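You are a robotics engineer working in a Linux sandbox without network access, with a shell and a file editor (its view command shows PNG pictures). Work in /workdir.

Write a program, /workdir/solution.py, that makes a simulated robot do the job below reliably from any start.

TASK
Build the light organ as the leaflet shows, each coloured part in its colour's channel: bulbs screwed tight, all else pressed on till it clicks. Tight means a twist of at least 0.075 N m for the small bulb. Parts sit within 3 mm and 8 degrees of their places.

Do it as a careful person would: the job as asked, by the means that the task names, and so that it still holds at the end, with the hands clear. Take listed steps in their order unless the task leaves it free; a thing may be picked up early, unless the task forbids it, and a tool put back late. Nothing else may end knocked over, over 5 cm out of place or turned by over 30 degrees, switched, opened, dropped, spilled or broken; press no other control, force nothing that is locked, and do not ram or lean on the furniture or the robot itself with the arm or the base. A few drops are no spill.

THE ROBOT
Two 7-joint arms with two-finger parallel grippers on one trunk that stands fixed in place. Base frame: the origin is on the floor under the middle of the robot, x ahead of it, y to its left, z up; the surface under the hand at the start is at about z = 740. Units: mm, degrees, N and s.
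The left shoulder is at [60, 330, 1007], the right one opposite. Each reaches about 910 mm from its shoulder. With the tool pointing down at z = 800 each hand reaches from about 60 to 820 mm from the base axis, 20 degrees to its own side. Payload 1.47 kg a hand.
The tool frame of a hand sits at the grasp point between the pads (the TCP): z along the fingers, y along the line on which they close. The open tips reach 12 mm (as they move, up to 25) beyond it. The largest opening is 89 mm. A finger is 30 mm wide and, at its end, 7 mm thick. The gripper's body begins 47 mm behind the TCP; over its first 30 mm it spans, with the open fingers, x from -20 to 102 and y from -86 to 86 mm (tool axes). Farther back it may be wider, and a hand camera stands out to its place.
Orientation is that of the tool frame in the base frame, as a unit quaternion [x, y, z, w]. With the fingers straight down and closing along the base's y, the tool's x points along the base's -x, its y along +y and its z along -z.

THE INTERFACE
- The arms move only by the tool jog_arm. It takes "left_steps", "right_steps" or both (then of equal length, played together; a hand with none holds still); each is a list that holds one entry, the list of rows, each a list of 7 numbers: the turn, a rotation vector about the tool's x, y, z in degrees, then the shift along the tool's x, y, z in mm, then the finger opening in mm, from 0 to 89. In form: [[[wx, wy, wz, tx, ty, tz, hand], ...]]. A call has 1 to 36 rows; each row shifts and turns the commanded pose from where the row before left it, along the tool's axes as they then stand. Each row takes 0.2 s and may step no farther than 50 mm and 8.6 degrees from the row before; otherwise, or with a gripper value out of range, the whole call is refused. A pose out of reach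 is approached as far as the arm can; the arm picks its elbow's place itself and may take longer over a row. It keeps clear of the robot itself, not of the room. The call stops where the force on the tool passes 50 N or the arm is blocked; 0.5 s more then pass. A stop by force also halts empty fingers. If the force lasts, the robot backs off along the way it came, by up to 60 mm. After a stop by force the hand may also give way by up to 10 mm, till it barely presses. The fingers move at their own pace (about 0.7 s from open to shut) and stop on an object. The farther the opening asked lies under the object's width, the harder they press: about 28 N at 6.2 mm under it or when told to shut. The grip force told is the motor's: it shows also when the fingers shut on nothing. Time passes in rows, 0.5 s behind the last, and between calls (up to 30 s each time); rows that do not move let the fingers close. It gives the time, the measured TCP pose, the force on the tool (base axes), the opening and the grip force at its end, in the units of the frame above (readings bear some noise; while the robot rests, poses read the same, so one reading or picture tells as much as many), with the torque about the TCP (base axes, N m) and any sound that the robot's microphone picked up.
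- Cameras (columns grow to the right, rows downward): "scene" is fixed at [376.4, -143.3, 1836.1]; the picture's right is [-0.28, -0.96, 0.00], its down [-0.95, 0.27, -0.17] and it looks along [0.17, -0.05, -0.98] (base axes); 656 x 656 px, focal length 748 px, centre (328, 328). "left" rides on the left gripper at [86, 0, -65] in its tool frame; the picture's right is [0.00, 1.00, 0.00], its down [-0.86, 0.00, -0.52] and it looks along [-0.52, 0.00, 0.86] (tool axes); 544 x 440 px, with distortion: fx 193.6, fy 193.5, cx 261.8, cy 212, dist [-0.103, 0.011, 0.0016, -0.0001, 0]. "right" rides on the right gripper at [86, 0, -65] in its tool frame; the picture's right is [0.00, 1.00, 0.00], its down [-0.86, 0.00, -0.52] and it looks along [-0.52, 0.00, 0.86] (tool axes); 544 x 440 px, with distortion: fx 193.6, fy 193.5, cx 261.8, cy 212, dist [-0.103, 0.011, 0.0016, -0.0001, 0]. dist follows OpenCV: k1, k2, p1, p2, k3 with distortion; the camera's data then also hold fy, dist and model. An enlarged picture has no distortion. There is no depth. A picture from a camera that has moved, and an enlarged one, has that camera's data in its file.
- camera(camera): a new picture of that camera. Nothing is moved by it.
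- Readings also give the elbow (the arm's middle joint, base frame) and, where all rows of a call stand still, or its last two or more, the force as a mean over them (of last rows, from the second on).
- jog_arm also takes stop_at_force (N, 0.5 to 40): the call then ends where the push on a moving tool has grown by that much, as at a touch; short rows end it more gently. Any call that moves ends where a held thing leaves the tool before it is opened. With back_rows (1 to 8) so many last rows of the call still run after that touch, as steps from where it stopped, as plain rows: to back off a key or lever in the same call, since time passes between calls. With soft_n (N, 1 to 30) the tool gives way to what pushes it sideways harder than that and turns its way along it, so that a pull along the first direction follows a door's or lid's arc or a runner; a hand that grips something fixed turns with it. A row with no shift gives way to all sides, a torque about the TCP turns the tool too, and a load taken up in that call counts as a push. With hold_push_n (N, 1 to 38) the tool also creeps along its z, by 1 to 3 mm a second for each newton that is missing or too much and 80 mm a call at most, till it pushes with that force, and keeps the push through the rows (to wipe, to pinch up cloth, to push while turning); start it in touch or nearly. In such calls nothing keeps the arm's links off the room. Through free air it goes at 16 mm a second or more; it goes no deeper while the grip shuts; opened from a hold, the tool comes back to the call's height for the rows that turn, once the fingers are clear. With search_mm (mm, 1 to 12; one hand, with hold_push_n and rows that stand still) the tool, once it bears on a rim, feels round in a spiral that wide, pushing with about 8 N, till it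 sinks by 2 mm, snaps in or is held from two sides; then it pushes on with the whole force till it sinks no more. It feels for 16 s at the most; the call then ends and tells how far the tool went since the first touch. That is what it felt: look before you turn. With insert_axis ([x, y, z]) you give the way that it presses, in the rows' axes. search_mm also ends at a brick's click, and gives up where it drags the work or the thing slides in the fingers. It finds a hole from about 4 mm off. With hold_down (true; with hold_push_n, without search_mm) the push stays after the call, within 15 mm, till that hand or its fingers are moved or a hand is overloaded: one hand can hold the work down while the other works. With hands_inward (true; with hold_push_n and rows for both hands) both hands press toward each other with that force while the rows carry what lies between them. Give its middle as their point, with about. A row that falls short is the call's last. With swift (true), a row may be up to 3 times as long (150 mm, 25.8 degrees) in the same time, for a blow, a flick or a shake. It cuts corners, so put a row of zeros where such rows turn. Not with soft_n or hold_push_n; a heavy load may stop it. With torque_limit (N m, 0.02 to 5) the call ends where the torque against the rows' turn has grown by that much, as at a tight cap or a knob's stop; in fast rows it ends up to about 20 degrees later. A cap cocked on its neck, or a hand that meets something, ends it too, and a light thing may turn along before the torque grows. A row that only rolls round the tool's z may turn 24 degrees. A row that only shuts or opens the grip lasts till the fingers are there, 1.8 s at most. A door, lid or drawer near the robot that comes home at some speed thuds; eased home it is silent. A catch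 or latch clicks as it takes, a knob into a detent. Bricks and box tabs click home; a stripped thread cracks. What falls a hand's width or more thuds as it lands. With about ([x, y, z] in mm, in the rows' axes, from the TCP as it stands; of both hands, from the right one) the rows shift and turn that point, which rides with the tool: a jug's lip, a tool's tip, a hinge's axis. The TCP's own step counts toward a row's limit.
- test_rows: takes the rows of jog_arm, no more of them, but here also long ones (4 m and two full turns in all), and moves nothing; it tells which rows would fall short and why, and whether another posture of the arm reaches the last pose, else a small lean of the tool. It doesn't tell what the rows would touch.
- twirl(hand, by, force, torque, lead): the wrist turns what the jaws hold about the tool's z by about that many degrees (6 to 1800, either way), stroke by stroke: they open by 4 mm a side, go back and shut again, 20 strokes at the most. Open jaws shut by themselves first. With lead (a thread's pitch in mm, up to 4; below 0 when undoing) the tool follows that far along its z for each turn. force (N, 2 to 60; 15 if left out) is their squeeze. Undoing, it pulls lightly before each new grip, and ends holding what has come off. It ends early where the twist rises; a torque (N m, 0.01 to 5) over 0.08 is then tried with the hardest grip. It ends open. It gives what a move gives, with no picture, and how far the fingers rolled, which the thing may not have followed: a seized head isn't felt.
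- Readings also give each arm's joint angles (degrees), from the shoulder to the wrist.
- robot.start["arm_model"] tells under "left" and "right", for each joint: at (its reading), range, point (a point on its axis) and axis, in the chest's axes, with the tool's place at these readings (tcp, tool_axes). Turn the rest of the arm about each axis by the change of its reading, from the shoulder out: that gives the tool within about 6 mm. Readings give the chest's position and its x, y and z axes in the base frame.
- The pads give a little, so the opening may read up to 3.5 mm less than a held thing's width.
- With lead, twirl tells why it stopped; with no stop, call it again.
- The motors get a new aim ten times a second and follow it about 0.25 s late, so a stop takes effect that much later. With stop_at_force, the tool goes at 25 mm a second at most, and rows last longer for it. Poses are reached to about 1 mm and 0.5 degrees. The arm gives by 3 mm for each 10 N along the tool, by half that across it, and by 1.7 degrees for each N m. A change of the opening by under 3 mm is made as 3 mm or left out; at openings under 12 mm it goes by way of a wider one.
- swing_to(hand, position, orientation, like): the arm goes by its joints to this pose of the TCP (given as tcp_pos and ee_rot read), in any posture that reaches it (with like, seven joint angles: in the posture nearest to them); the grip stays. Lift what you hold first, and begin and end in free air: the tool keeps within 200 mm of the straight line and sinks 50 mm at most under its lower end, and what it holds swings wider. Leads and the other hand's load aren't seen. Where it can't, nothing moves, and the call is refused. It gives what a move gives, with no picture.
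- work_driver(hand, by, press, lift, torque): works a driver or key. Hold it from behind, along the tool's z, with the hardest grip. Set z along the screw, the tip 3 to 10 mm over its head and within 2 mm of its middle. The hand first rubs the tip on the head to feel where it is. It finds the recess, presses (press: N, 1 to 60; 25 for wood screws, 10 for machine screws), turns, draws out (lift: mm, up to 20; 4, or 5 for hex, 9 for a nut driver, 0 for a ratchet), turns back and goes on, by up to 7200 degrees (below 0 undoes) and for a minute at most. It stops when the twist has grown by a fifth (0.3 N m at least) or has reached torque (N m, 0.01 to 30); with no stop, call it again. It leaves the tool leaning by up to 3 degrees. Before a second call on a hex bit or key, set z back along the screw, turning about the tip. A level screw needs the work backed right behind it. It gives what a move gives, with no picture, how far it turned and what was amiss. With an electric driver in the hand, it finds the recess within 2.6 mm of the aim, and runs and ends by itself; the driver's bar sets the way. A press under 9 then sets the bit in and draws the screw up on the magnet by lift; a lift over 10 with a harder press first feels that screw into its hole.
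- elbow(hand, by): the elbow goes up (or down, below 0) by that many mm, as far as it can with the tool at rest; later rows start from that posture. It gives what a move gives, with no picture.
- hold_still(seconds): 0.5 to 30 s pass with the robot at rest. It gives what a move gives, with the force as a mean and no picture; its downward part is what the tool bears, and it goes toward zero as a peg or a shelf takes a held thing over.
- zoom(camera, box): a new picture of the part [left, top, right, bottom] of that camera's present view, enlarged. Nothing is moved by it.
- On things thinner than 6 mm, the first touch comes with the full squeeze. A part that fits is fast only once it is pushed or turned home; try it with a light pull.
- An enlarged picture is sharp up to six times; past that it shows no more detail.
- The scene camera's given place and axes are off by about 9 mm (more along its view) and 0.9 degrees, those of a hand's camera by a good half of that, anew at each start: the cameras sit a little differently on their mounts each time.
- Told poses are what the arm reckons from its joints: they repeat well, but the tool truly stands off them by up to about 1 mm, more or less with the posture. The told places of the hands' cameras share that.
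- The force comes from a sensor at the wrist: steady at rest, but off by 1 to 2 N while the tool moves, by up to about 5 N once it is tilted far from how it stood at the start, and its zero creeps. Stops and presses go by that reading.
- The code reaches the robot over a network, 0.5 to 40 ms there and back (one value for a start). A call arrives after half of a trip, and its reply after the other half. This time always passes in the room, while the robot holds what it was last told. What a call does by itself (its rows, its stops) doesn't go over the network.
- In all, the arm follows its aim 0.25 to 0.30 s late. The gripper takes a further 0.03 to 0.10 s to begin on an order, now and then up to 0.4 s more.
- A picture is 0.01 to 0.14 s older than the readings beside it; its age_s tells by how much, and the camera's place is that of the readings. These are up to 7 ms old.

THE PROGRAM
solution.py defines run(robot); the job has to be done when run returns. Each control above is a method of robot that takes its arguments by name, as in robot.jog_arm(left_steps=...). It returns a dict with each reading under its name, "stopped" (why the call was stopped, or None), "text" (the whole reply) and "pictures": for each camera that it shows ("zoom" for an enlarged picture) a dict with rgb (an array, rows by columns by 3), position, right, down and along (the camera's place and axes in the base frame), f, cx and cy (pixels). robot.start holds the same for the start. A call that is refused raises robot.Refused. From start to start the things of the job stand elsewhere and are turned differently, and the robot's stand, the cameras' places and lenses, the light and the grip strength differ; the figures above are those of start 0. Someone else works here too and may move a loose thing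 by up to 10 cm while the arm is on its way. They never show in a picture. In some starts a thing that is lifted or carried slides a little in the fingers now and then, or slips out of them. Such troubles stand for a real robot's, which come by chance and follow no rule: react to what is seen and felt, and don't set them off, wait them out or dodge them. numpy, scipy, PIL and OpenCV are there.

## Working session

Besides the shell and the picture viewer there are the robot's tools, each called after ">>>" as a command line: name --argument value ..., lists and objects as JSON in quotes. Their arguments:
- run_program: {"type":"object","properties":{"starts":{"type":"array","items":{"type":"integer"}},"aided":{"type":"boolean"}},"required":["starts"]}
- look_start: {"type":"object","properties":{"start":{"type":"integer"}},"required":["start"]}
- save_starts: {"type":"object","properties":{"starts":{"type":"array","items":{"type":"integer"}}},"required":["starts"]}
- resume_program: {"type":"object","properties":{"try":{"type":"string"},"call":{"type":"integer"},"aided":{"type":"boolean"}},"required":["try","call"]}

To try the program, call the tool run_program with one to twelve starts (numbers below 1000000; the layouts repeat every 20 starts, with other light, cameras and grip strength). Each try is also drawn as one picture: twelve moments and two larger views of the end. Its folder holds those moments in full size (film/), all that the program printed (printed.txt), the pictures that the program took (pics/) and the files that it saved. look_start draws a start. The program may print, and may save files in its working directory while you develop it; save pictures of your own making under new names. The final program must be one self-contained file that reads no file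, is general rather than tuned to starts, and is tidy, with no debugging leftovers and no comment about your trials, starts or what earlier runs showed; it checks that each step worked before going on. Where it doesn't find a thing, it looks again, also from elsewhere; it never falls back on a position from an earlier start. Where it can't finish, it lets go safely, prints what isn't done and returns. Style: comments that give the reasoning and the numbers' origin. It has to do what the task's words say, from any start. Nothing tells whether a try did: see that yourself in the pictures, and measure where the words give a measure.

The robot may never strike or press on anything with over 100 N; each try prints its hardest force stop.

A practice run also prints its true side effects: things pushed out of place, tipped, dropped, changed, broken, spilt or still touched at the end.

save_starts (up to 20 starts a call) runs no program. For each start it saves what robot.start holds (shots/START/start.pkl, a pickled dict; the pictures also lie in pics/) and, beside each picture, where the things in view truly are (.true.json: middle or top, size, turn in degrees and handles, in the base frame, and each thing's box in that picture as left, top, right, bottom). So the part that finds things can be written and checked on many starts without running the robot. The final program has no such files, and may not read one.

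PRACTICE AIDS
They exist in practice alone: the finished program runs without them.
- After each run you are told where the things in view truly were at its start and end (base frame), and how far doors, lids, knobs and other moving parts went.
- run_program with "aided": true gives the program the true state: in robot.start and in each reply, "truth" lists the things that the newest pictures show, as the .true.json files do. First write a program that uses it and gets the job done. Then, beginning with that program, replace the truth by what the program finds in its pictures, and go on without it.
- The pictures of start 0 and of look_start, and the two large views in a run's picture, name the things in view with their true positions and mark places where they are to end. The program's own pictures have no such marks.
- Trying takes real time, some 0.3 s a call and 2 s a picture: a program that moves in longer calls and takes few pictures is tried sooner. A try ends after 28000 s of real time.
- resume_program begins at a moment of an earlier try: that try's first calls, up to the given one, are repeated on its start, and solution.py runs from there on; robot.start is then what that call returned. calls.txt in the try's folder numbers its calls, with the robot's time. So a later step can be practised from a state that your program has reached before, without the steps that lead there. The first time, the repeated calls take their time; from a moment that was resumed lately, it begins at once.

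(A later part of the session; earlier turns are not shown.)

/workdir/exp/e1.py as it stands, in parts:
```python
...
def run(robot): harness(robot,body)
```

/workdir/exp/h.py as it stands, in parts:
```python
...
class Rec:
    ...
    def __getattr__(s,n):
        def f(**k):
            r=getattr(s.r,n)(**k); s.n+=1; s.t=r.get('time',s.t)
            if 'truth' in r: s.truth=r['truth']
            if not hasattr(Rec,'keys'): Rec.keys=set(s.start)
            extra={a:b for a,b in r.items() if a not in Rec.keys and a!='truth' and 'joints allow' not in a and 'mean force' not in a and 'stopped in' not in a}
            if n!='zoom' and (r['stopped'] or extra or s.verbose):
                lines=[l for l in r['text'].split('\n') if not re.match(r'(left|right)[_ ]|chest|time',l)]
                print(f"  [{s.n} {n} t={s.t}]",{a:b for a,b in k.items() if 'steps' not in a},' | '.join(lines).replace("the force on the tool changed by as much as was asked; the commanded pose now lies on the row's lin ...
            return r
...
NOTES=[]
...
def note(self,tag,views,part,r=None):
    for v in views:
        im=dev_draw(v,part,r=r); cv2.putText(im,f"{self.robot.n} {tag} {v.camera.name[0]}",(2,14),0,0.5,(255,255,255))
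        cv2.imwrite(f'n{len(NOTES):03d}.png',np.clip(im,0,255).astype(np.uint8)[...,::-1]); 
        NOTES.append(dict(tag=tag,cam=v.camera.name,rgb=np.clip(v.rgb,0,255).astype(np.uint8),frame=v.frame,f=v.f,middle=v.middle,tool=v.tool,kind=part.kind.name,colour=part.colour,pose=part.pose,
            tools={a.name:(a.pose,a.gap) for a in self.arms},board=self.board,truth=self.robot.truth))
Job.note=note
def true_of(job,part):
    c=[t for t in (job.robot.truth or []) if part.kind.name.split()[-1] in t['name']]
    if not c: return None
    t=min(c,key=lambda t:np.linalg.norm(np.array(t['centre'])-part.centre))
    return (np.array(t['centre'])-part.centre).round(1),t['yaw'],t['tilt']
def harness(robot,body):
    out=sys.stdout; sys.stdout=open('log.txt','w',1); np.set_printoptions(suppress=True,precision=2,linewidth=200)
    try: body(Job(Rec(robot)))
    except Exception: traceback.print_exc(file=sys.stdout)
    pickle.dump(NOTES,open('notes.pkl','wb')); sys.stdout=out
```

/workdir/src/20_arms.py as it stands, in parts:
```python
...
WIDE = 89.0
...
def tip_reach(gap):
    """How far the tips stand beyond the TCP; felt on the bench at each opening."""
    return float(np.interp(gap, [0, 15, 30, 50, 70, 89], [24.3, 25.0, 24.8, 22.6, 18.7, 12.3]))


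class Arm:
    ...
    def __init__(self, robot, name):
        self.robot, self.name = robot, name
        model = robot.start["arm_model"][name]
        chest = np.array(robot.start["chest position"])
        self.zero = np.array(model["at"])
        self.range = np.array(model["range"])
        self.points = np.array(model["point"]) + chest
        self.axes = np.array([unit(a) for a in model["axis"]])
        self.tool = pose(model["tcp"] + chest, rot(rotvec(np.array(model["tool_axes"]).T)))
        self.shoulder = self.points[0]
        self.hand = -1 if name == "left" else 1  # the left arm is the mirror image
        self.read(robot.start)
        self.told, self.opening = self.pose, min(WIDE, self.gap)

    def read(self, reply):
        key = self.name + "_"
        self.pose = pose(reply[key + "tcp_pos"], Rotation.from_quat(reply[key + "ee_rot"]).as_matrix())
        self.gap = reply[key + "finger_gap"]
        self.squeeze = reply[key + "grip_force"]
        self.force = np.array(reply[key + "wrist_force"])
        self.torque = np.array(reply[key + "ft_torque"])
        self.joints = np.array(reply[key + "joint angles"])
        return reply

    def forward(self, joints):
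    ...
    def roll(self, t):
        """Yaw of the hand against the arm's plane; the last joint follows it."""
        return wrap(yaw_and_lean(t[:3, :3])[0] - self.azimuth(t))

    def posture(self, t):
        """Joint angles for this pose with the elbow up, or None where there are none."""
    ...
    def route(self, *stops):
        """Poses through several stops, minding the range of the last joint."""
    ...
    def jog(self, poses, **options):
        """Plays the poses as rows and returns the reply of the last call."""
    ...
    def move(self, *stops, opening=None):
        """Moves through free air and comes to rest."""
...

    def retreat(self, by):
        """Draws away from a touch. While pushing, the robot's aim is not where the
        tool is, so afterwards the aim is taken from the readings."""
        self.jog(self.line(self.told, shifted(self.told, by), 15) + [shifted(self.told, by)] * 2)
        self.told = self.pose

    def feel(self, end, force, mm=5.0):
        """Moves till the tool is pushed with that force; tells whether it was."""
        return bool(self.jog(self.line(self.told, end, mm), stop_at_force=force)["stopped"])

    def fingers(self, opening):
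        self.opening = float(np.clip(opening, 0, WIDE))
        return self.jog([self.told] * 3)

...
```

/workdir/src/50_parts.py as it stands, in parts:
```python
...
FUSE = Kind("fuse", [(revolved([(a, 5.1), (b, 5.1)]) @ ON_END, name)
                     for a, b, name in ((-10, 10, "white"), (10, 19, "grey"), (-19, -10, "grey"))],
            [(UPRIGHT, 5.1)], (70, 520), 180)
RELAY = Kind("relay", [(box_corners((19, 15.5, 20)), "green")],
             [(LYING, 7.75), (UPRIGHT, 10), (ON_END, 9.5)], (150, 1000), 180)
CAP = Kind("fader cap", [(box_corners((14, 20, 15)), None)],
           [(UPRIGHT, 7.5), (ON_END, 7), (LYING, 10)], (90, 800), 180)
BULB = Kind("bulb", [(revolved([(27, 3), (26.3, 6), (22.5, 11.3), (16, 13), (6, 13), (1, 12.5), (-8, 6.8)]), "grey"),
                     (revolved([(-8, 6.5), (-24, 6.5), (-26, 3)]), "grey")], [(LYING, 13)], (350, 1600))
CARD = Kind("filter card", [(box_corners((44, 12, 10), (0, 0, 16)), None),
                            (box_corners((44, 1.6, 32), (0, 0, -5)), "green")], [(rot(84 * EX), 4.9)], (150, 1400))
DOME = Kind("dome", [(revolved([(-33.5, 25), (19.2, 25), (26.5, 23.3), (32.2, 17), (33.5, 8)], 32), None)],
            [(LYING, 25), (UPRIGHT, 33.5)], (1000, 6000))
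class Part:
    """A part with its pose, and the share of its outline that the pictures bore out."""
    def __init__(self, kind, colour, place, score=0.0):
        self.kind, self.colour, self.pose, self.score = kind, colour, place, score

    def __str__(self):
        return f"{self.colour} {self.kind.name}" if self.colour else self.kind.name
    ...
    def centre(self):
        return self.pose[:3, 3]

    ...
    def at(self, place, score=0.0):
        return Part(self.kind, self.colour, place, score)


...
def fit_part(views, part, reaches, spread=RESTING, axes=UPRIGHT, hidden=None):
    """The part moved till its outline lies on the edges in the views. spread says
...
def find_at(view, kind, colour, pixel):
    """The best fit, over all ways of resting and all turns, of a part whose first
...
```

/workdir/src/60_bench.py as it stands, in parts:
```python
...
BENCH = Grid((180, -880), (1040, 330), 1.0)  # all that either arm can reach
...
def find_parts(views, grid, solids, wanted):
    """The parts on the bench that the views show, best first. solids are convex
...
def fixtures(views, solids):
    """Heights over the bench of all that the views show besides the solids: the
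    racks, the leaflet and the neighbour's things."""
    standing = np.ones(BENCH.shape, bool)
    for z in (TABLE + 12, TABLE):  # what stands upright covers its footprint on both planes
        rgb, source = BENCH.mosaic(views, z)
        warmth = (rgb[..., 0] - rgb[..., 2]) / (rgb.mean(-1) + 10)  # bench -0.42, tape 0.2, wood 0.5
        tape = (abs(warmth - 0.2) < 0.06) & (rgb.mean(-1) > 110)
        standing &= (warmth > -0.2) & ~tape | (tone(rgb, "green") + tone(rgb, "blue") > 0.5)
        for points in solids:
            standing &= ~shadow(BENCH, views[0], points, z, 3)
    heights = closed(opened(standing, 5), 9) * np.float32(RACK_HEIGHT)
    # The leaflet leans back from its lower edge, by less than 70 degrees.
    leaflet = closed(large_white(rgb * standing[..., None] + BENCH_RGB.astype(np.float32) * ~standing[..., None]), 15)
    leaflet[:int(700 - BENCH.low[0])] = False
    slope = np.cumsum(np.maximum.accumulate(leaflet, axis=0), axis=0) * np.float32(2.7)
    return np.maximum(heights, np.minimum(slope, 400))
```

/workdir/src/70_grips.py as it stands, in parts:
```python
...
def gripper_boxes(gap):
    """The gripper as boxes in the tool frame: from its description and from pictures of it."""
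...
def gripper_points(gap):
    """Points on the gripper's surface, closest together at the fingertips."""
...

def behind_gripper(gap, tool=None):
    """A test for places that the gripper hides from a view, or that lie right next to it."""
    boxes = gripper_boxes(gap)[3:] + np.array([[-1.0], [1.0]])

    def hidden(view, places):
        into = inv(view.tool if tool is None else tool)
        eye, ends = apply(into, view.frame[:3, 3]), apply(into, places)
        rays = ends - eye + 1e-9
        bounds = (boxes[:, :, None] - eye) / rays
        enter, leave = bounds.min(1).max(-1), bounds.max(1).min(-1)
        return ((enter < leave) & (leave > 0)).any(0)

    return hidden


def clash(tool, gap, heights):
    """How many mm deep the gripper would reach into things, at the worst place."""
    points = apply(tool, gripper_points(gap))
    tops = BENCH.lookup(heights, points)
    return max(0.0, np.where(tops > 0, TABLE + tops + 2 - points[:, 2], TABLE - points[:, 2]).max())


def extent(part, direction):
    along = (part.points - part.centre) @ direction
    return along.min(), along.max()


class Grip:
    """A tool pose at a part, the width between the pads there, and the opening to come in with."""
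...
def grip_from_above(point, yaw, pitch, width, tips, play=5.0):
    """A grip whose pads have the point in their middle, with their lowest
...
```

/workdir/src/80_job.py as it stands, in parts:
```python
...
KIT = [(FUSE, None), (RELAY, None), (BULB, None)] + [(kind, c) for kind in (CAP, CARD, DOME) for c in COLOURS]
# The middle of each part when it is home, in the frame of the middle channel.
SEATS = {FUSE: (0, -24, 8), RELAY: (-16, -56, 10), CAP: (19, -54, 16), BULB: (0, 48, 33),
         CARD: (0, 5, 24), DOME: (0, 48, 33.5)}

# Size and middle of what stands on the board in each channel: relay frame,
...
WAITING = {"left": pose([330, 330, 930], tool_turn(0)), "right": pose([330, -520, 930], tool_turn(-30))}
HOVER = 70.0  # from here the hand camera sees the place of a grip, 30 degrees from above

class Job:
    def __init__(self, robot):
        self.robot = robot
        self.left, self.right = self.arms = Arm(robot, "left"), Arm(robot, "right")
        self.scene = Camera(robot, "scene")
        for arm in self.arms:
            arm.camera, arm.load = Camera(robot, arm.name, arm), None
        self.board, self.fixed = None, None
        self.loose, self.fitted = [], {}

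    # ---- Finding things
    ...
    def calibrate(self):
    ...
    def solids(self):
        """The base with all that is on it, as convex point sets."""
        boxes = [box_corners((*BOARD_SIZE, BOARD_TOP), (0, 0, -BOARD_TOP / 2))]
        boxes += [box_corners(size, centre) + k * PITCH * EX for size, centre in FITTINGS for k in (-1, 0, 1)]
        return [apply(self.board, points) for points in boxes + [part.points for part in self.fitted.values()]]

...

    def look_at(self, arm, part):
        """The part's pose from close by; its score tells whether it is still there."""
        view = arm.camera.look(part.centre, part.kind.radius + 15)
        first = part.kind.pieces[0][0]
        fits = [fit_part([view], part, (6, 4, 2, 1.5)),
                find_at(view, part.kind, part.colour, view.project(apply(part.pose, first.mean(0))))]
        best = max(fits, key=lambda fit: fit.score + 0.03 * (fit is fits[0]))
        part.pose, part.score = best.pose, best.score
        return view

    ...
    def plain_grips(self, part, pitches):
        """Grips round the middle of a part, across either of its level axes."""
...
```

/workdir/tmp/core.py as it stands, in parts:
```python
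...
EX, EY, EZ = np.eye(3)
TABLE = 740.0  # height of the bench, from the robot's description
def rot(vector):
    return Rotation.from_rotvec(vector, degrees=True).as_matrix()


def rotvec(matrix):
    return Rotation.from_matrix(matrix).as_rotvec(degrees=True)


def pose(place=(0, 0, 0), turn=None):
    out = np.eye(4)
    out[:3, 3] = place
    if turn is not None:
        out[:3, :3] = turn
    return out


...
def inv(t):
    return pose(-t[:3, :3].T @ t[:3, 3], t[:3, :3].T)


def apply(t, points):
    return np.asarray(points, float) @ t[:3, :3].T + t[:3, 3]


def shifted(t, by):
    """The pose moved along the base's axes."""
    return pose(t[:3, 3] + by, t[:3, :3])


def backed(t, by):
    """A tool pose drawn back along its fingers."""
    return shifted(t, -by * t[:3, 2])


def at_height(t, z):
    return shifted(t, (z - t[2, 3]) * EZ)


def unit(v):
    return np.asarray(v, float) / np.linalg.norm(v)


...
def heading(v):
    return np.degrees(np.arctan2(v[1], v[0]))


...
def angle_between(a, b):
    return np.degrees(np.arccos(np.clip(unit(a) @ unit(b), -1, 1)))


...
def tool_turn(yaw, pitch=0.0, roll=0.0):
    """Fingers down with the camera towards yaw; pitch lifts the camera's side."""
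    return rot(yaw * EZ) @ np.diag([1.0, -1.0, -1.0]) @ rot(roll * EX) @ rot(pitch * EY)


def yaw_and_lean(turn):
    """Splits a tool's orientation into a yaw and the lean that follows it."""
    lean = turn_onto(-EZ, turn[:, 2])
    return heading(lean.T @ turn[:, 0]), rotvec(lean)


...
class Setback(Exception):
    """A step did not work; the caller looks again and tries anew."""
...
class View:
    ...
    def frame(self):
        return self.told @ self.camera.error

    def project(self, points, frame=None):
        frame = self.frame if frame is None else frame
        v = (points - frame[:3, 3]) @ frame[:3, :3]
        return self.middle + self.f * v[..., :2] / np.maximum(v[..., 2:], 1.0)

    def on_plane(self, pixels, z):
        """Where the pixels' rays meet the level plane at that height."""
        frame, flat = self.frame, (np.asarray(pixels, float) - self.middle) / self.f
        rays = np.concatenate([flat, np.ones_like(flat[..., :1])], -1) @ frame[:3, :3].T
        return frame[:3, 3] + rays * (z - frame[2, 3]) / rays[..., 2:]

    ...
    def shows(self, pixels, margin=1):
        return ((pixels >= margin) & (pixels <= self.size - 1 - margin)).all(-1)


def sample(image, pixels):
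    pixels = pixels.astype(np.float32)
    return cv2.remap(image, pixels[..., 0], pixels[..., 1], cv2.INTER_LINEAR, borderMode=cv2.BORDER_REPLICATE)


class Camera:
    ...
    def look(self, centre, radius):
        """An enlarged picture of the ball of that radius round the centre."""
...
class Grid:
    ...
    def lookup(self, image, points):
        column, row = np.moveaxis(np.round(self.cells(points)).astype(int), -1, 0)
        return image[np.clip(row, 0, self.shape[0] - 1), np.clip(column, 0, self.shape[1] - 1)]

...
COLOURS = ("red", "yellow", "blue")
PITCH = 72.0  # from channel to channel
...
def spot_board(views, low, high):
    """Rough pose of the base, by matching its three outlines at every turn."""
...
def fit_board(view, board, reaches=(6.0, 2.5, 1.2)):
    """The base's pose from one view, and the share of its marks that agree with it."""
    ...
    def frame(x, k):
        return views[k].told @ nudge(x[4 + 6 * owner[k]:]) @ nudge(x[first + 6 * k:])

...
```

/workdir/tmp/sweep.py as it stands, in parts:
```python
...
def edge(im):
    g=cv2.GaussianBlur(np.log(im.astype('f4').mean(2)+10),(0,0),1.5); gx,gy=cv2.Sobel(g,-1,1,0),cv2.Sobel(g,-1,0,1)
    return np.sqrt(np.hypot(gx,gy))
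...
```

View /workdir/tmp/a.png

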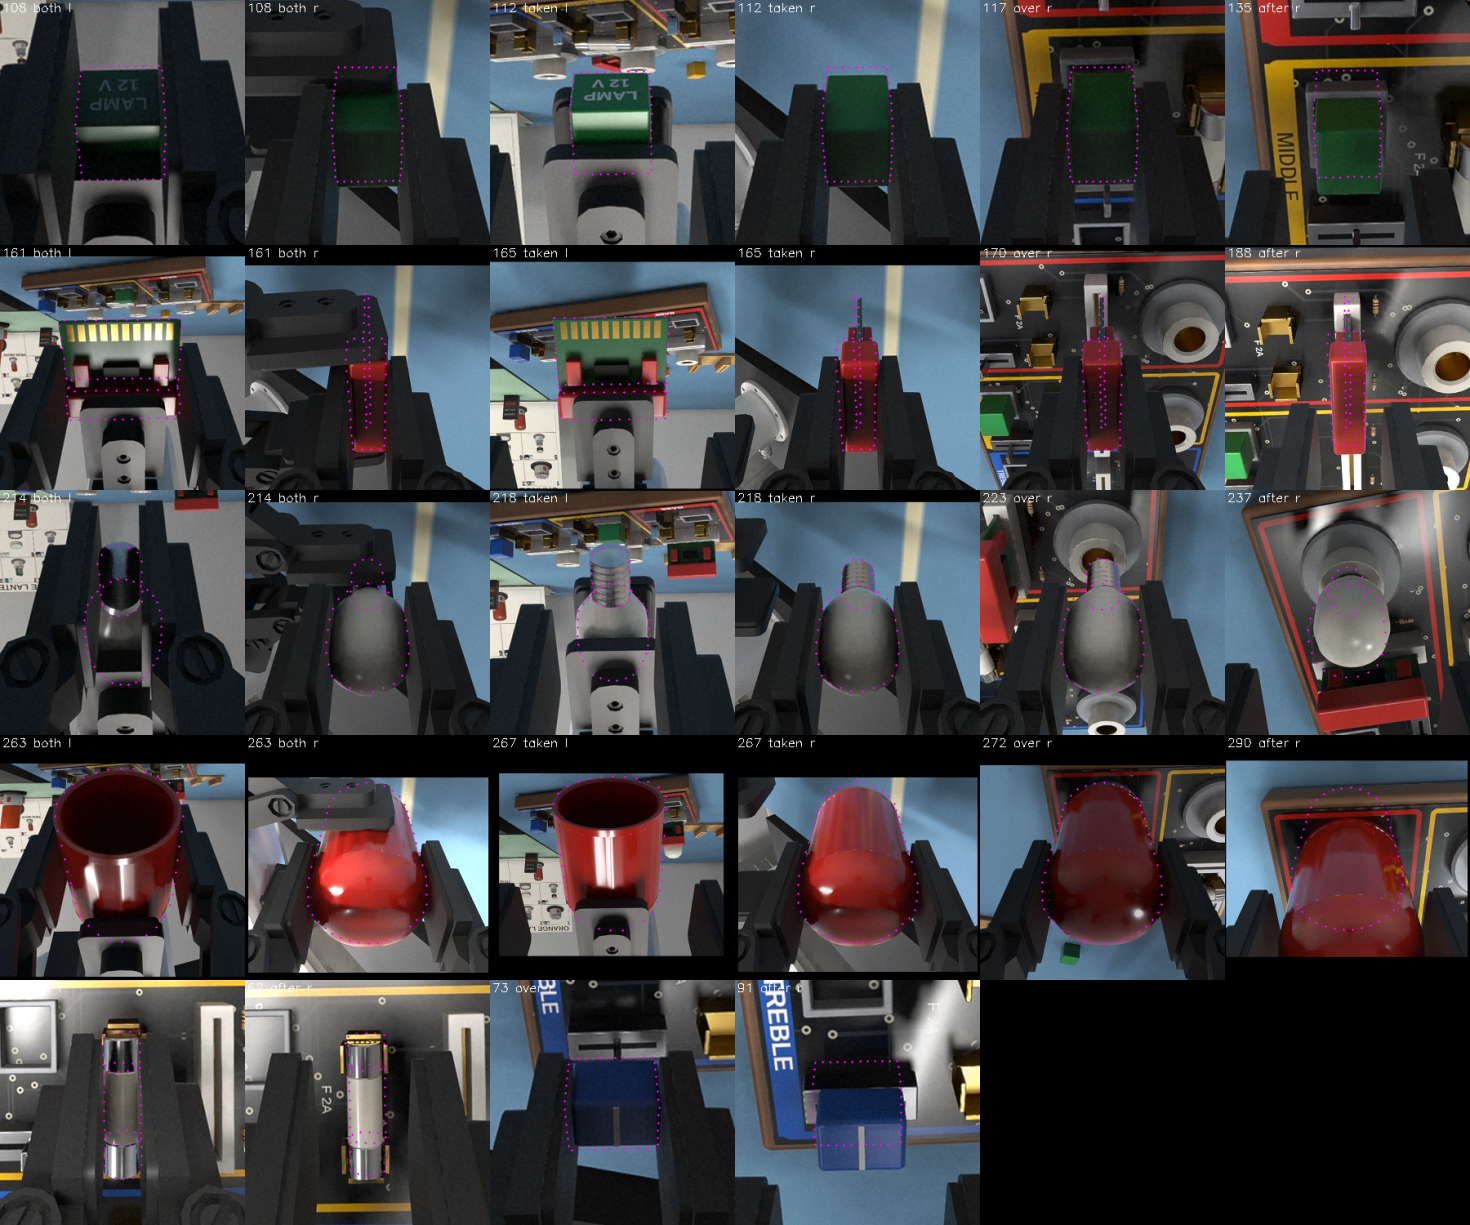

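```bash
cd /workdir && python3 - <<'EOF'
p='/workdir/src/20_arms.py'
s=open(p).read()
s=s.replace('''        self.read(robot.start)
        self.told, self.opening''','''        self.sounds = ""
        self.read(robot.start)
        self.told, self.opening''')
s=s.replace('''        self.joints = np.array(reply[key + "joint angles"])
''','''        self.joints = np.array(reply[key + "joint angles"])
        self.sounds += str(reply.get("heard", ""))
''')
s=s.replace('''    def retreat(self''','''    def trim(self, goal):
        """Moves to a pose near by, and takes out what the readings show to be left over."""
        self.move(goal)
        for _ in range(3):
            left_over = inv(self.pose) @ goal
            if np.linalg.norm(left_over[:3, 3]) < 0.25 and np.linalg.norm(rotvec(left_over[:3, :3])) < 0.25:
                break
            self.told = self.pose
            self.move(goal)

    def retreat(self''')
open(p,'w').write(s)

p='/workdir/src/60_bench.py'
s=open(p).read()
s=s.replace("# The leaflet leans back from its lower edge, by less than 70 degrees.","# The leaflet stands at the far side and rises at 60 degrees from its lower edge.")
s=s.replace("np.float32(2.7)","np.float32(2.0)")
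open(p,'w').write(s)

p='/workdir/src/50_parts.py'
s=open(p).read()
s=s.replace('''        self.kind, self.colour, self.pose, self.score = kind, colour, place, score
''','''        self.kind, self.colour, self.pose, self.score = kind, colour, place, score
        self.top_known = kind not in (RELAY, CAP)  # the outline of a box does not tell its top
''')
s=s.replace('''        return Part(self.kind, self.colour, place, score)
''','''        part = Part(self.kind, self.colour, place, score)
        part.top_known = self.top_known
        return part
''')
s+='''def face_marks(view, part):
    """For each face of a box that the view shows well: its normal, and how much
    lighter than the rest its lightest tenth is. Only the top has white print."""
    marks, steps = [], np.linspace(-0.38, 0.38, 40)
    for k in range(3):
        normal, u, v = (np.roll(part.pose[:3, :3] * part.kind.size, -k, axis=1)).T
        for side in (-1, 1):
            middle = part.centre + side * normal / 2
            pixels = view.project(middle + steps[:, None, None] * u + steps[:, None] * v)
            if angle_between(side * normal, view.frame[:3, 3] - middle) < 74 and view.shows(pixels).all():
                rgb = sample(view.smooth, pixels)
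                low, high = np.percentile(rgb.min(-1), [40, 96])
                marks.append((unit(side * normal), (high - low) / (rgb.mean() + 15)))
    return marks


def with_top(view, part, top):
    """The box relabelled so that its top faces that way."""
    fits = []
    for axis in part.pose[:3, :3].T:
        if abs(axis @ top) < 0.5:
            turn = np.column_stack([axis, np.cross(top, axis), top])
            height = abs(turn[2]) @ part.kind.size / 2
            place = view.on_plane(view.project(part.centre), TABLE + height)
            fits.append(fit_part([view], part.at(pose(place, turn)), (4, 3, 2, 1.5)))
    best = max(fits, key=lambda fit: fit.score)
    best.top_known = True
    return best


'''
open(p,'w').write(s)

p='/workdir/src/70_grips.py'
s=open(p).read()
s=s.replace('''def behind_gripper(gap, tool=None):
    """A test for places that the gripper hides from a view, or that lie right next to it."""
    boxes = gripper_boxes(gap)[3:] + np.array([[-1.0], [1.0]])

    def hidden(view, places):
        into = inv(view.tool if tool is None else tool)
        eye''','''def behind_fingers(tool, gap):
    """A test for places that lie in front of or behind the fingers in a view."""
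    boxes, into = gripper_boxes(gap)[3:] + np.array([[-1.0], [1.0]]), inv(tool)

    def hidden(view, places):
        eye''')
s+='''def plain_grips(part, pitches):
    """Grips round the middle of a part, across either of its level axes."""
    axes = [unit(axis * [1, 1, 0]) for axis in part.pose[:3, :3].T if abs(axis[2]) < 0.7]
    tips = max(1.5, part.centre[2] - TABLE - 12)
    for pitch in pitches:
        for axis in axes:
            across = np.cross(EZ, axis)
            low, high = extent(part, across)
            for yaw in (heading(axis), heading(-axis)):
                yield grip_from_above(part.centre + across * (low + high) / 2, yaw, pitch, high - low, tips)


# How far down from a part's top the right hand's tips reach. A fuse is held by
# its ends, just over its axis, since fingers at its sides would land on the clips.
DEPTHS = {FUSE: 4.6, RELAY: 9.5, CAP: 8.5, BULB: 27.0, CARD: 12.0, DOME: 30.0}

# The left hand's grip on a lying part: where the middle of the fingers is along
# the part's axis, and how high their tips are over the bench. Fingers that
# cross need 2 mm between them; a card or a dome is wide enough for both pairs.
LOW_GRIPS = {RELAY: (-16.5, 1.5), CAP: (-16.0, 1.5), BULB: (-24.5, 4.0), CARD: (6.0, 1.5), DOME: (-8.0, 13.0)}


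def top_grips(part):
    """The right hand's grips on a part that stands as it is to be fitted."""
    sides = [(1, 0)] if part.kind is FUSE else [(0, 1), (1, 0)]
    tips = part.points[:, 2].max() - TABLE - DEPTHS[part.kind]
    return [grip_from_above(part.centre, heading(sign * part.pose[:3, along]), 0, part.kind.size[across], tips)
            for along, across in sides for sign in (1, -1)]


def low_grips(part):
    """The left hand's grip on a lying part. It leaves the top end free, and has
    the camera on the side of the foot, out of the right hand's way."""
    top, (middle, tips) = part.pose[:3, 2], LOW_GRIPS[part.kind]
    width = 13.0 if part.kind is BULB else np.ptp(extent(part, unit(np.cross(EZ, top))))
    return [grip_from_above(part.centre + middle * top, heading(-top), 0, width, tips)]


'''
open(p,'w').write(s)

p='/workdir/src/80_job.py'
s=open(p).read()
head=s[:s.index("    def look_at(self")]
head=head.replace('''SEATS = {FUSE: (0, -24, 8), RELAY: (-16, -56, 10), CAP: (19, -54, 16), BULB: (0, 48, 33),
         CARD: (0, 5, 24), DOME: (0, 48, 33.5)}
''','''SEATS = {FUSE: (0, -24, 9), RELAY: (-16, -56, 10), CAP: (19, -54, 17.5), BULB: (0, 48, 34),
         CARD: (0, 5, 24), DOME: (0, 48, 33.5)}
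# Its height when it has missed its place by a little and stands on the rim.
RIMS = {FUSE: 17.2, RELAY: 16.0, CAP: 26.5, BULB: 46.0, CARD: 34.0, DOME: 38.2}
''')
head=head.replace('''        self.loose, self.fitted = [], {}
''','''        self.loose, self.fitted, self.shunned = [], {}, []
''')
s=head+'''    def survey(self):
        """Looks over the whole bench anew."""
        tiles = self.tiles()
        board, share = fit_board(self.scene.look(self.board[:3, 3], 150), self.board)
        if share < 0.4:
            board = spot_board(tiles, self.board[:2, 3] - 130, self.board[:2, 3] + 130)
            board, share = fit_board(self.scene.look(board[:3, 3], 150), board)
        if share > 0.4:
            self.board = at_height(board, self.board[2, 3])
        self.loose = find_parts(tiles, BENCH, self.solids(), KIT)

    def candidate(self, kind, colour):
        """The loose part that is most surely of the kind wanted."""
        parts = [part for part in self.loose if part.kind is kind and part.colour == colour
                 and all(np.linalg.norm(part.centre - place) > 10 for place in self.shunned)]
        if not parts:
            raise Setback("it is nowhere to be seen")
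        return max(parts, key=lambda part: part.score)

    def look_at(self, arm, part):
        """Takes the part's pose from close by."""
        view = arm.camera.look(part.centre, part.kind.radius + 15)
        fit = fit_part([view], part, (6, 4, 2, 1.5))
        piece = apply(part.pose, part.kind.pieces[0][0].mean(0))
        other = find_at(view, part.kind, part.colour, view.project(piece))
        if other.score > fit.score + 0.1:
            fit = other
        self.note("look", [view], fit)
        if fit.score < 0.4:
            raise Setback("it is not where it was")
        part.pose, part.score, part.top_known = fit.pose, fit.score, fit.top_known
        return view

    def find_top(self, part):
        """Looks at a relay or a cap from one side after another till its print shows."""
        blank = []
        for turn in (45, 225, 135, 315, 0, 180, 90, 270):
            sides = [axis for axis in part.pose[:3, :3].T if abs(axis[2]) < 0.5]
            t = pose(part.centre + 75 * EZ, tool_turn(heading(sides[0]) + turn))
            t = shifted(t, 25 * t[:3, 0])
            unseen = [s * side for side in sides for s in (1, -1) if not any(s * side @ n > 0.7 for n in blank)]
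            arms = [arm for arm in self.arms if self.reachable(arm, t, 0) and clash(t, WIDE, self.fixed) == 0]
            if not arms or not any(normal @ t[:3, 0] > 0.5 for normal in unseen):
                continue
            arm = arms[-1] if part.kind is CAP else arms[0]
            self.make_way(arm)
            self.travel(arm, t)
            view = self.look_at(arm, part)
            marks = face_marks(view, part)
            top, mark = max(marks, key=lambda face: face[1])
            blank += [normal for normal, _ in marks]
            print('  marks', [(n.round(1).tolist(), round(float(m), 2)) for n, m in marks])
            if mark < 0.3:
                if any(not any(s * side @ n > 0.7 for n in blank) for side in sides for s in (1, -1)):
                    continue
                top = -EZ
            part.pose, part.top_known = with_top(view, part, top).pose, True
            return

    # ---- Moving

    def travel(self, arm, goal, opening=None):
        """Up, across and down, no higher than needed to clear everything by 25 mm."""
        points = gripper_points(arm.gap)[::7]
        if arm.load is not None:
            points = np.vstack([points, arm.load.points])
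        heights = cv2.dilate(self.heights(), np.ones((31, 31)))
        start = arm.told
        flat = [at_height(start, 0)] + [at_height(t, 0) for t in arm.route(at_height(goal, start[2, 3]))]
        swept = np.vstack([apply(t, points) for t in flat])
        z = (TABLE + 25 + np.maximum(BENCH.lookup(heights, swept), 50) - swept[:, 2]).max()
        arm.move(at_height(start, max(z, start[2, 3])), at_height(goal, max(z, goal[2, 3])), goal,
                 opening=opening)

    def make_way(self, arm):
        """Takes the other arm out of this one's way."""
        other = self.left if arm is self.right else self.right
        if other.hand * other.told[1, 3] > other.hand * WAITING[other.name][1, 3] + 5:
            self.travel(other, WAITING[other.name])

    def reachable(self, arm, tool, lift=HOVER + 40):
        return abs(arm.roll(tool)) < 160 and all(arm.posture(shifted(tool, up * EZ)) is not None for up in {lift, 0})

    # ---- Taking a part

    def final_grip(self, part, heights, roll=160):
        """The arm and the grip with which the part can be taken as it lies, or None."""
        upright = part.pose[2, 2] > 0.9
        if part.pose[2, 2] < -0.9:
            return None
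        arm, grips = (self.right, top_grips(part)) if upright else (self.left, low_grips(part))
        for grip in sorted(grips, key=lambda grip: abs(arm.roll(grip.tool)) - 10 * grip.width):
            if abs(arm.roll(grip.tool)) < roll and clash(grip.tool, grip.opening, heights) == 0 \\
                    and self.reachable(arm, grip.tool):
                return arm, grip
        return None

    def hover(self, arm, part, grip):
        self.make_way(arm)
        self.travel(arm, shifted(grip.tool, HOVER * EZ), grip.opening)
        self.look_at(arm, part)

    def grasp(self, arm, part, grip):
        """From the hover down onto the part, and up with it."""
        arm.opening = grip.opening
        arm.move(shifted(grip.tool, (part.points[:, 2].max() - TABLE + 6) * EZ))
        if arm.feel(grip.tool, 6):
            print('  touched', arm.pose[2, 3] - grip.tool[2, 3])
            if arm.pose[2, 3] > grip.tool[2, 3] + 3:
                raise Setback("the fingers met something on their way down")
            arm.retreat(0.8 * EZ)
        arm.fingers(0)
        if abs(arm.gap - grip.width) > 3:
            raise Setback(f"the fingers closed to {arm.gap} mm instead of {grip.width:.0f}")
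        arm.load, arm.rest = part.at(inv(arm.pose) @ part.pose), grip.tool[:3, :3]
        self.loose.remove(part)
        arm.move(shifted(grip.tool, HOVER * EZ))

    def lay_down(self, arm, suits=None):
        """Sets what the arm holds on a free place, if possible one that suits."""
        heights, load = self.heights(), arm.load
        room = cv2.distanceTransform((heights == 0).astype(np.uint8), cv2.DIST_L2, 3)
        spots = [np.array([x, y, TABLE]) for x in range(320, 660, 20) for y in range(-460, 160, 20)]
        spots.sort(key=lambda spot: np.linalg.norm(spot[:2] - [430, -20]) / 20 - min(BENCH.lookup(room, spot), 70))
        for spot in spots[:80]:
            for yaw in sorted(range(-180, 180, 30), key=abs):
                tool = pose(turn=rot(yaw * EZ) @ arm.rest)
                there = load.at(tool @ load.pose)
                tool = shifted(tool, spot - np.r_[there.centre[:2], there.points[:, 2].min()])
                there = load.at(tool @ load.pose, 0.9)
                if clash(shifted(tool, EZ), arm.gap + 12, heights) == 0 and self.reachable(arm, tool) \\
                        and (suits is None or suits(there, heights)):
                    self.make_way(arm)
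                    self.travel(arm, shifted(tool, 14 * EZ))
                    if arm.feel(tool, 5, 3):
                        arm.retreat(0.5 * EZ)
                    arm.fingers(arm.gap + 12)
                    arm.load = None
                    self.loose.append(there)
                    arm.move(shifted(tool, HOVER * EZ))
                    return there
        if suits is None:
            raise Setback("there is no free place on the bench")
        return self.lay_down(arm)

    def fetch(self, part):
        """Takes a part that lies too far away, hemmed in or badly turned with any
        grip, and lays it in the middle, where both hands can get at it."""
        def best(arms):
            heights, options = self.heights(part), []
            for grip in plain_grips(part, (0, 10, -10, 20, -20, 30, -30, 40)):
                cost = clash(grip.tool, grip.opening, heights) + angle_between(grip.tool[:3, 2], -EZ) / 20 + grip.width / 40
                options += [(cost + abs(arm.roll(grip.tool)) / 500, arm, grip) for arm in arms]
            for _, arm, grip in sorted(options, key=lambda option: option[0]):
                if self.reachable(arm, grip.tool):
                    return arm, grip
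            raise Setback("it is out of reach")

        arm, grip = best(self.arms)
        self.hover(arm, part, grip)
        grip = best([arm])[1]
        if not np.allclose(grip.tool[:3, :3], arm.told[:3, :3], atol=0.3):
            self.hover(arm, part, grip)
            grip = best([arm])[1]
        print('  fetch', arm.name, round(angle_between(grip.tool[:3, 2], -EZ)), 'clash', round(clash(grip.tool, grip.opening, self.heights(part)), 1))
        self.grasp(arm, part, grip)
        return self.lay_down(arm, lambda there, heights: not there.top_known or self.final_grip(there, heights, 120))

    def take(self, part):
        """Ends with the part in the right hand, its top towards the wrist."""
        for _ in range(4):
            if not part.top_known:
                self.find_top(part)
            plan = part.top_known and self.final_grip(part, self.heights(part))
            if plan:
                arm, grip = plan
                self.hover(arm, part, grip)
                plan = part.top_known and self.final_grip(part, self.heights(part), 165)
                if plan and plan[0] is arm:
                    if not np.allclose(plan[1].tool[:3, :3], arm.told[:3, :3], atol=0.3):
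                        continue
                    self.grasp(arm, part, plan[1])
                    if arm is self.left:
                        self.hand_over()
                    return
            part = self.fetch(part)
        raise Setback("it does not come to lie so that it can be taken")

    def measure_load(self, holder, viewer, spread, reaches):
        """Where the held part is in the fingers: it can slide and turn between the pads."""
        held = holder.load.at(holder.pose @ holder.load.pose)
        view = viewer.camera.look(held.centre, held.kind.radius + 12)
        tool = view.tool if viewer is holder else holder.pose
        held = holder.load.at(tool @ holder.load.pose)
        fit = fit_part([view], held, reaches, spread, tool[:3, :3], behind_fingers(tool, holder.gap))
        self.note("load", [view], fit)
        moved = inv(tool) @ fit.pose
        print('  load', holder.name, 'by', viewer.name, round(fit.score, 2), (moved[:3, 3] - holder.load.centre).round(1),
              rotvec(moved[:3, :3] @ holder.load.pose[:3, :3].T).round(1))
        return fit.at(moved, fit.score)

    def hand_over(self):
        """The hands meet at a right angle, so the right one gets the part from its top end."""
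        left, right = self.left, self.right
        down = unit([0, 1, -1])  # the way from the part's top end to its foot
        giving = np.column_stack([down, EX, np.cross(down, EX)])
        self.travel(left, pose(MEETING - giving @ left.load.centre, giving))

        def taking():
            held = left.load.at(left.pose @ left.load.pose)
            along = -held.pose[:3, 2]
            side = unit(EX - along * along[0])
            width = np.ptp(extent(held, np.cross(along, side)))
            depth = 5.5 if held.kind is CAP else DEPTHS[held.kind]
            place = held.centre + along * (depth - held.kind.size[2] / 2 - tip_reach(width))
            return held, Grip(pose(place, np.column_stack([side, np.cross(along, side), along])), width, 6)

        held, grip = taking()
        self.travel(right, backed(grip.tool, DEPTHS[held.kind] + 25), grip.opening)
        fit = self.measure_load(left, right, (3, 0.5, 3, 0.5, 5, 0.5), (8, 5, 3, 2, 1.5))
        if fit.score > 0.4:
            left.load = fit
        held, grip = taking()
        right.move(backed(grip.tool, DEPTHS[held.kind] + 6))
        if right.feel(grip.tool, 6):
            raise Setback("the hands met in the hand-over")
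        right.fingers(0)
        if abs(right.gap - grip.width) > 3:
            raise Setback("the right hand did not get hold of it")
        left.fingers(left.gap + 12)
        left.load, right.load, right.rest = None, held.at(inv(right.pose) @ held.pose), tool_turn(0)
        right.load.pose[1, 3] = 0  # the fingers centre it
        left.move(backed(left.told, 50))
        self.gauge()

    def gauge(self):
        """Measures the right hand's load at the meeting place: the left camera sees
        it from beside a finger, and the right one from between the fingers."""
        left, right = self.left, self.right
        self.travel(left, pose(MEETING + [0, 80, 80], tool_turn(90)))
        for viewer, spread, reaches in ((left, (3, 0.2, 3, 0.3, 5, 0.3), (8, 5, 3, 2, 1.5)),
                                        (right, (0.6, 0.2, 0.6, 0.5, 1, 0.5), (3, 2, 1.5))):
            fit = self.measure_load(right, viewer, spread, reaches)
            if fit.score > 0.4:
                right.load = fit

    # ---- Fitting a part

    def seat(self, kind, channel):
        return self.board @ pose(np.array(SEATS[kind]) + (channel - 1) * PITCH * EX)

    def seated_tool(self, channel):
        """The right hand's pose with its load at home."""
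        right, load = self.right, self.right.load
        home = self.seat(load.kind, channel) @ inv(load.pose)
        turns = (0, 180)
        if load.kind in (BULB, DOME):  # round; the fingers go between the neighbours
            turns = heading(self.board[:3, 0]) - heading(home[:3, 1]) + np.array(turns)
        tools = [self.seat(load.kind, channel) @ pose(turn=rot(turn * EZ)) @ inv(load.pose) for turn in turns]
        return min(tools, key=lambda tool: abs(right.roll(tool)))

    def load_height(self):
        return apply(self.right.pose, self.right.load.centre)[2] - self.board[2, 3]

    def find_board(self, kind, channel):
        """The base slides easily, so its pose is taken anew from over each seat."""
        view = self.right.camera.look(self.seat(kind, channel)[:3, 3], 75)
        board, share = fit_board(view, self.board)
        print('  board', round(share, 2), (board[:3, 3] - self.board[:3, 3]).round(1), round(heading(board[:3, 0]) - heading(self.board[:3, 0]), 2))
        if share < 0.25:
            raise Setback("the base is not where it was")
        self.board = at_height(board, self.board[2, 3])

    def enter(self, channel):
        """Sets the load into the mouth of its seat."""
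        right, kind = self.right, self.right.load.kind
        rise = RIMS[kind] - SEATS[kind][2]
        self.make_way(right)
        self.travel(right, shifted(self.seated_tool(channel), (rise + 15) * EZ))
        self.find_board(kind, channel)
        self.measure_load(right, right, (0.6, 0.2, 0.6, 0.5, 1, 0.5), (6, 3, 2, 1.5))
        home = self.seated_tool(channel)
        right.trim(shifted(home, (rise + 3) * EZ))
        right.sounds = ""
        self.where('over', channel)
        right.feel(shifted(right.told, -(rise + 4) * EZ), 4, 2)
        self.where('touch', channel)
        if self.load_height() > RIMS[kind] - 2.5:
            right.jog([right.told] * 3, hold_push_n=10, search_mm=3)
            self.where('search', channel)
        if self.load_height() > RIMS[kind] - 2.5:
            raise Setback("it did not go in")

    def let_go(self):
        right = self.right
        right.fingers(right.gap + 8)
        right.load = None
        right.retreat(45 * EZ)

    def press(self, part):
        """Presses on the part's top with the shut fingertips."""
        right = self.right
        yaw = yaw_and_lean(right.told[:3, :3])[0]
        top = pose(np.r_[part.centre[:2], part.points[:, 2].max() + tip_reach(0)], tool_turn(yaw))
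        right.fingers(0)
        right.move(shifted(top, 14 * EZ))
        right.feel(top, 4, 3)
        for force in (15, 28, 40):
            print('  press', round(right.pose[2, 3] - top[2, 3], 1), force, right.sounds)
            if "snap" not in right.sounds:
                right.feel(shifted(right.told, -(6 + 0.4 * force) * EZ), force, 1.5)
        print('  pressed', round(right.pose[2, 3] - top[2, 3], 1), right.sounds)
        right.retreat(45 * EZ)

    def screw(self):
        right = self.right
        for _ in range(4):
            reply = right.read(self.robot.twirl(hand="right", by=1800, force=20, torque=0.1, lead=2.7))
            right.told, right.opening = right.pose, right.gap
            print('  twirl', round(self.load_height(), 1), reply.get("fingers rolled"), reply["stopped"], right.sounds)
            if "twist" in str(reply["stopped"]):
                break

    def fit(self, channel):
        right = self.right
        kind = right.load.kind
        self.enter(channel)
        part = right.load.at(self.seat(kind, channel))
        if kind is BULB:
            self.screw()
            self.let_go()
        else:
            if kind is not FUSE:
                for force in (10, 18):
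                    if "snap" not in right.sounds:
                        right.feel(shifted(right.told, -(6 + 0.4 * force) * EZ), force, 1.5)
                        self.where(f'push {force} {right.sounds}', channel)
            self.let_go()
            if "snap" not in right.sounds:
                self.press(part)
            if "snap" not in right.sounds:
                print('  NO SNAP')
        self.note("done", [right.camera.look(part.centre, kind.radius + 15)], part)
        self.fitted[kind, channel] = part.at(inv(self.board) @ part.pose)

    def recover(self):
        """After a setback: hands clear and empty, and a fresh look at the bench."""
        for arm in self.arms:
            arm.told = arm.pose
            if arm.gap < 3 or arm.opening > 0:
                arm.load = None
        for arm in self.arms[::-1]:
            if arm.load is None:
                arm.fingers(arm.gap + 12)
            arm.retreat(-50 * arm.told[:3, 2])
        for arm in self.arms:
            if arm.load is not None:
                self.lay_down(arm)
            self.travel(arm, WAITING[arm.name])
        self.survey()

    def build(self):
        self.calibrate()
        for kind in (FUSE, RELAY, CAP, BULB, CARD, DOME):
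            for channel in range(3):
                colour = COLOURS[channel] if (kind, None) not in KIT else None
                for _ in range(4):
                    print(f'{kind.name} {channel} t={self.robot.t} call={self.robot.n}')
                    try:
                        self.take(self.candidate(kind, colour))
                        self.fit(channel)
                        break
                    except Setback as why:
                        print('  SETBACK', why, f't={self.robot.t} call={self.robot.n}')
                        self.recover()
        self.tiles()


'''
s=s.replace('''HOVER = 70.0''','''MEETING = np.array([400.0, 20.0, 850.0])  # where a part goes from hand to hand
HOVER = 70.0''')
open(p,'w').write(s)

p='/workdir/exp/h.py'
s=open(p).read()
a=s.index("            if not hasattr(Rec,'keys')"); b=s.index("            return r\n")
s=s[:a]+'''            st=r.get('stopped')
            if st and not any(x in st for x in ('as much as was asked','it sank and','twist at the wrist')): print(f"  [{s.n} {n} t={s.t}]",st[:200])
            if r.get('heard') and 'snap' not in str(r['heard']): print(f"  [{s.n} heard]",r['heard'])
'''+s[b:]
s=s.replace("Job.note=note","""Job.note=note
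def where(self,tag,ch):
    R=self.right; p=inv(self.seat(R.load.kind,ch))@R.pose@R.load.pose
    print('  ',tag,p[:2,3].round(2),round(self.load_height(),1),f't={self.robot.t}')
Job.where=where""")
s=s.replace("rgb=np.clip(v.rgb,0,255).astype(np.uint8)","rgb=cv2.imencode('.jpg',np.clip(v.rgb,0,255).astype(np.uint8),[cv2.IMWRITE_JPEG_QUALITY,97,cv2.IMWRITE_JPEG_SAMPLING_FACTOR,0x111111])[1]")
s=s.replace("""f"{self.robot.n} {tag} {v.camera.name[0]}\"""","""f"{self.robot.n} {tag} {v.camera.name[0]} {part.score:.2f}\"""")
s=s.replace("cv2.imwrite(f'n{len(NOTES):03d}.png'","cv2.imwrite(f'n{len(NOTES):03d}.jpg'")
s=s.replace("dict(tag=tag,","dict(tag=tag,n=self.robot.n,score=part.score,")
open(p,'w').write(s)
open('/workdir/exp/full.py','w').write("def run(robot): harness(robot,lambda job:job.build())\n")
EOF
python3 build.py exp/h.py exp/full.py; du -sh runs; df -h . | tail -1
```

```text
727M	runs
/dev/vda        252G  2.2G   79G   3% /
```

>>> run_program --starts '[0,2,3]'

```text
start 0: the program ran to its end; ended at 1614 s after 823 calls; force stops 0; side effects: none; picture: runs/011_start0/film.png
truly, at the start (base frame, mm): light organ base middle [400.0, -249.0, 761.0], turned -162.0 degrees; red filter card middle [398.0, -439.0, 745.0], turned -60.0 degrees; cartridge fuse middle [765.0, -236.0, 745.0], turned 71.0 degrees; lamp relay middle [461.0, -52.0, 748.0], turned 87.0 degrees; red fader cap middle [791.0, -313.0, 747.0], turned -89.0 degrees; small bulb middle [690.0, -128.0, 753.0], turned -99.0 degrees; red lamp dome middle [617.0, -291.0, 765.0], turned -44.0 degrees; yellow filter card middle [704.0, -197.0, 745.0], turned 173.0 degrees; cartridge fuse middle [533.0, 45.0, 745.0], turned -134.0 degrees; lamp relay middle [768.0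, 53.0, 748.0], turned 80.0 degrees; yellow fader cap middle [476.0, -493.0, 747.0], turned 161.0 degrees; small bulb middle [741.0, -34.0, 753.0], turned -108.0 degrees; yellow lamp dome middle [761.0, -404.0, 765.0], turned -56.0 degrees; blue filter card middle [704.0, -272.0, 745.0], turned 36.0 degrees; cartridge fuse middle [595.0, 6.0, 745.0], turned -84.0 degrees; lamp relay middle [385.0, 81.0, 748.0], turned -157.0 degrees
truly, at the end (base frame, mm): light organ base middle [398.0, -250.0, 761.0], turned -164.0 degrees; red filter card middle [468.0, -234.0, 786.0], turned 16.0 degrees; cartridge fuse middle [322.0, -247.0, 773.0], turned -164.0 degrees; lamp relay middle [466.0, -171.0, 772.0], turned 16.0 degrees; red fader cap middle [433.0, -183.0, 780.0], turned -164.0 degrees; small bulb middle [411.0, -296.0, 791.0], turned 48.0 degrees; red lamp dome middle [480.0, -275.0, 796.0], turned 31.0 degrees; yellow filter card middle [399.0, -255.0, 786.0], turned 16.0 degrees; cartridge fuse middle [460.0, -206.0, 773.0], turned -164.0 degrees; lamp relay middle [328.0, -212.0, 772.0], turned 16.0 degrees; yellow fader cap middle [364.0, -203.0, 780.0], turned -164.0 degrees; small bulb middle [342.0, -316.0, 792.0], turned -165.0 degrees; yellow lamp dome middle [411.0, -296.0, 796.0], turned 24.0 degrees; blue filter card middle [330.0, -275.0, 787.0], turned 16.0 degrees; cartridge fuse middle [383.0, -229.0, 775.0], turned 16.0 degrees; lamp relay middle [397.0, -192.0, 772.0], turned 16.0 degrees

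start 2: the program ran to its end; ended at 1749 s after 859 calls; force stops 0; side effects: none; picture: runs/011_start2/film.png
truly, at the start (base frame, mm): light organ base middle [578.0, -240.0, 761.0], turned -90.0 degrees; red filter card middle [759.0, -412.0, 745.0], turned 55.0 degrees; cartridge fuse middle [432.0, -156.0, 745.0], turned 101.0 degrees; lamp relay middle [773.0, 77.0, 748.0], turned 90.0 degrees; red fader cap middle [700.0, -251.0, 747.0], turned 149.0 degrees; small bulb middle [354.0, 95.0, 753.0], turned -96.0 degrees; red lamp dome middle [492.0, -540.0, 765.0], turned -72.0 degrees; yellow filter card middle [721.0, -515.0, 745.0], turned -155.0 degrees; cartridge fuse middle [725.0, -323.0, 745.0], turned -107.0 degrees; lamp relay middle [769.0, -205.0, 748.0], turned -141.0 degrees; yellow fader cap middle [770.0, -323.0, 747.0], turned -40.0 degrees; small bulb middle [696.0, -201.0, 753.0], turned -158.0 degrees; yellow lamp dome middle [621.0, -544.0, 765.0], turned -70.0 degrees; blue filter card middle [352.0, -353.0, 745.0], turned 179.0 degrees; cartridge fuse middle [603.0, -107.0, 745.0], turned 8.0 degrees; lamp relay middle [387.0, -117.0, 748.0], turned 24.0 degrees
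truly, at the end (base frame, mm): light organ base middle [564.0, -252.0, 761.0], turned -92.0 degrees; red filter card middle [573.0, -180.0, 791.0], turned 88.0 degrees; cartridge fuse middle [537.0, -323.0, 773.0], turned 88.0 degrees; lamp relay middle [505.0, -305.0, 772.0], turned 88.0 degrees; red fader cap middle [512.0, -196.0, 780.0], turned -93.0 degrees; small bulb middle [615.0, -182.0, 791.0], turned -90.0 degrees; red lamp dome middle [615.0, -182.0, 796.0], turned 97.0 degrees; yellow filter card middle [569.0, -252.0, 786.0], turned 87.0 degrees; cartridge fuse middle [540.0, -251.0, 773.0], turned -92.0 degrees; lamp relay middle [508.0, -233.0, 772.0], turned 88.0 degrees; yellow fader cap middle [509.0, -268.0, 780.0], turned -92.0 degrees; small bulb middle [608.0, -326.0, 792.0], turned -69.0 degrees; yellow lamp dome middle [612.0, -254.0, 796.0], turned 96.0 degrees; blue filter card middle [567.0, -324.0, 789.0], turned 88.0 degrees; cartridge fuse middle [543.0, -179.0, 773.0], turned -92.0 degrees; lamp relay middle [511.0, -161.0, 772.0], turned 87.0 degrees

start 3: the program ran to its end; ended at 1599 s after 819 calls; force stops 2, the hardest at 52 N; side effects: none; picture: runs/011_start3/film.png
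truly, at the start (base frame, mm): light organ base middle [578.0, -240.0, 761.0], turned -90.0 degrees; red filter card middle [740.0, -299.0, 745.0], turned -118.0 degrees; cartridge fuse middle [709.0, -229.0, 745.0], turned 139.0 degrees; lamp relay middle [487.0, 91.0, 748.0], turned -28.0 degrees; red fader cap middle [870.0, -506.0, 747.0], turned 43.0 degrees; small bulb middle [392.0, -190.0, 753.0], turned -114.0 degrees; red lamp dome middle [703.0, -423.0, 765.0], turned -101.0 degrees; yellow filter card middle [682.0, -510.0, 745.0], turned 109.0 degrees; cartridge fuse middle [567.0, 57.0, 745.0], turned 10.0 degrees; lamp relay middle [341.0, -143.0, 748.0], turned 67.0 degrees; yellow fader cap middle [774.0, -484.0, 747.0], turned -34.0 degrees; small bulb middle [424.0, -104.0, 753.0], turned 33.0 degrees; yellow lamp dome middle [582.0, -588.0, 765.0], turned 67.0 degrees; blue filter card middle [453.0, -440.0, 745.0], turned 124.0 degrees; cartridge fuse middle [453.0, -303.0, 745.0], turned -89.0 degrees; lamp relay middle [519.0, 2.0, 748.0], turned 90.0 degrees
truly, at the end (base frame, mm): light organ base middle [568.0, -246.0, 761.0], turned -89.0 degrees; red filter card middle [572.0, -173.0, 786.0], turned 91.0 degrees; cartridge fuse middle [544.0, -246.0, 773.0], turned 91.0 degrees; lamp relay middle [511.0, -159.0, 772.0], turned 91.0 degrees; red fader cap middle [870.0, -506.0, 747.0], turned 43.0 degrees; small bulb middle [615.0, -173.0, 791.0], turned 140.0 degrees; red lamp dome middle [615.0, -173.0, 796.0], turned 90.0 degrees; yellow filter card middle [574.0, -245.0, 787.0], turned 91.0 degrees; cartridge fuse middle [543.0, -174.0, 773.0], turned -89.0 degrees; lamp relay middle [513.0, -302.0, 773.0], turned 92.0 degrees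; yellow fader cap middle [514.0, -266.0, 780.0], turned -90.0 degrees; small bulb middle [616.0, -245.0, 791.0], turned -78.0 degrees; yellow lamp dome middle [616.0, -245.0, 796.0], turned 95.0 degrees; blue filter card middle [574.0, -317.0, 786.0], turned -89.0 degrees; cartridge fuse middle [545.0, -318.0, 774.0], turned -89.0 degrees; lamp relay middle [512.0, -231.0, 772.0], turned 91.0 degrees
```

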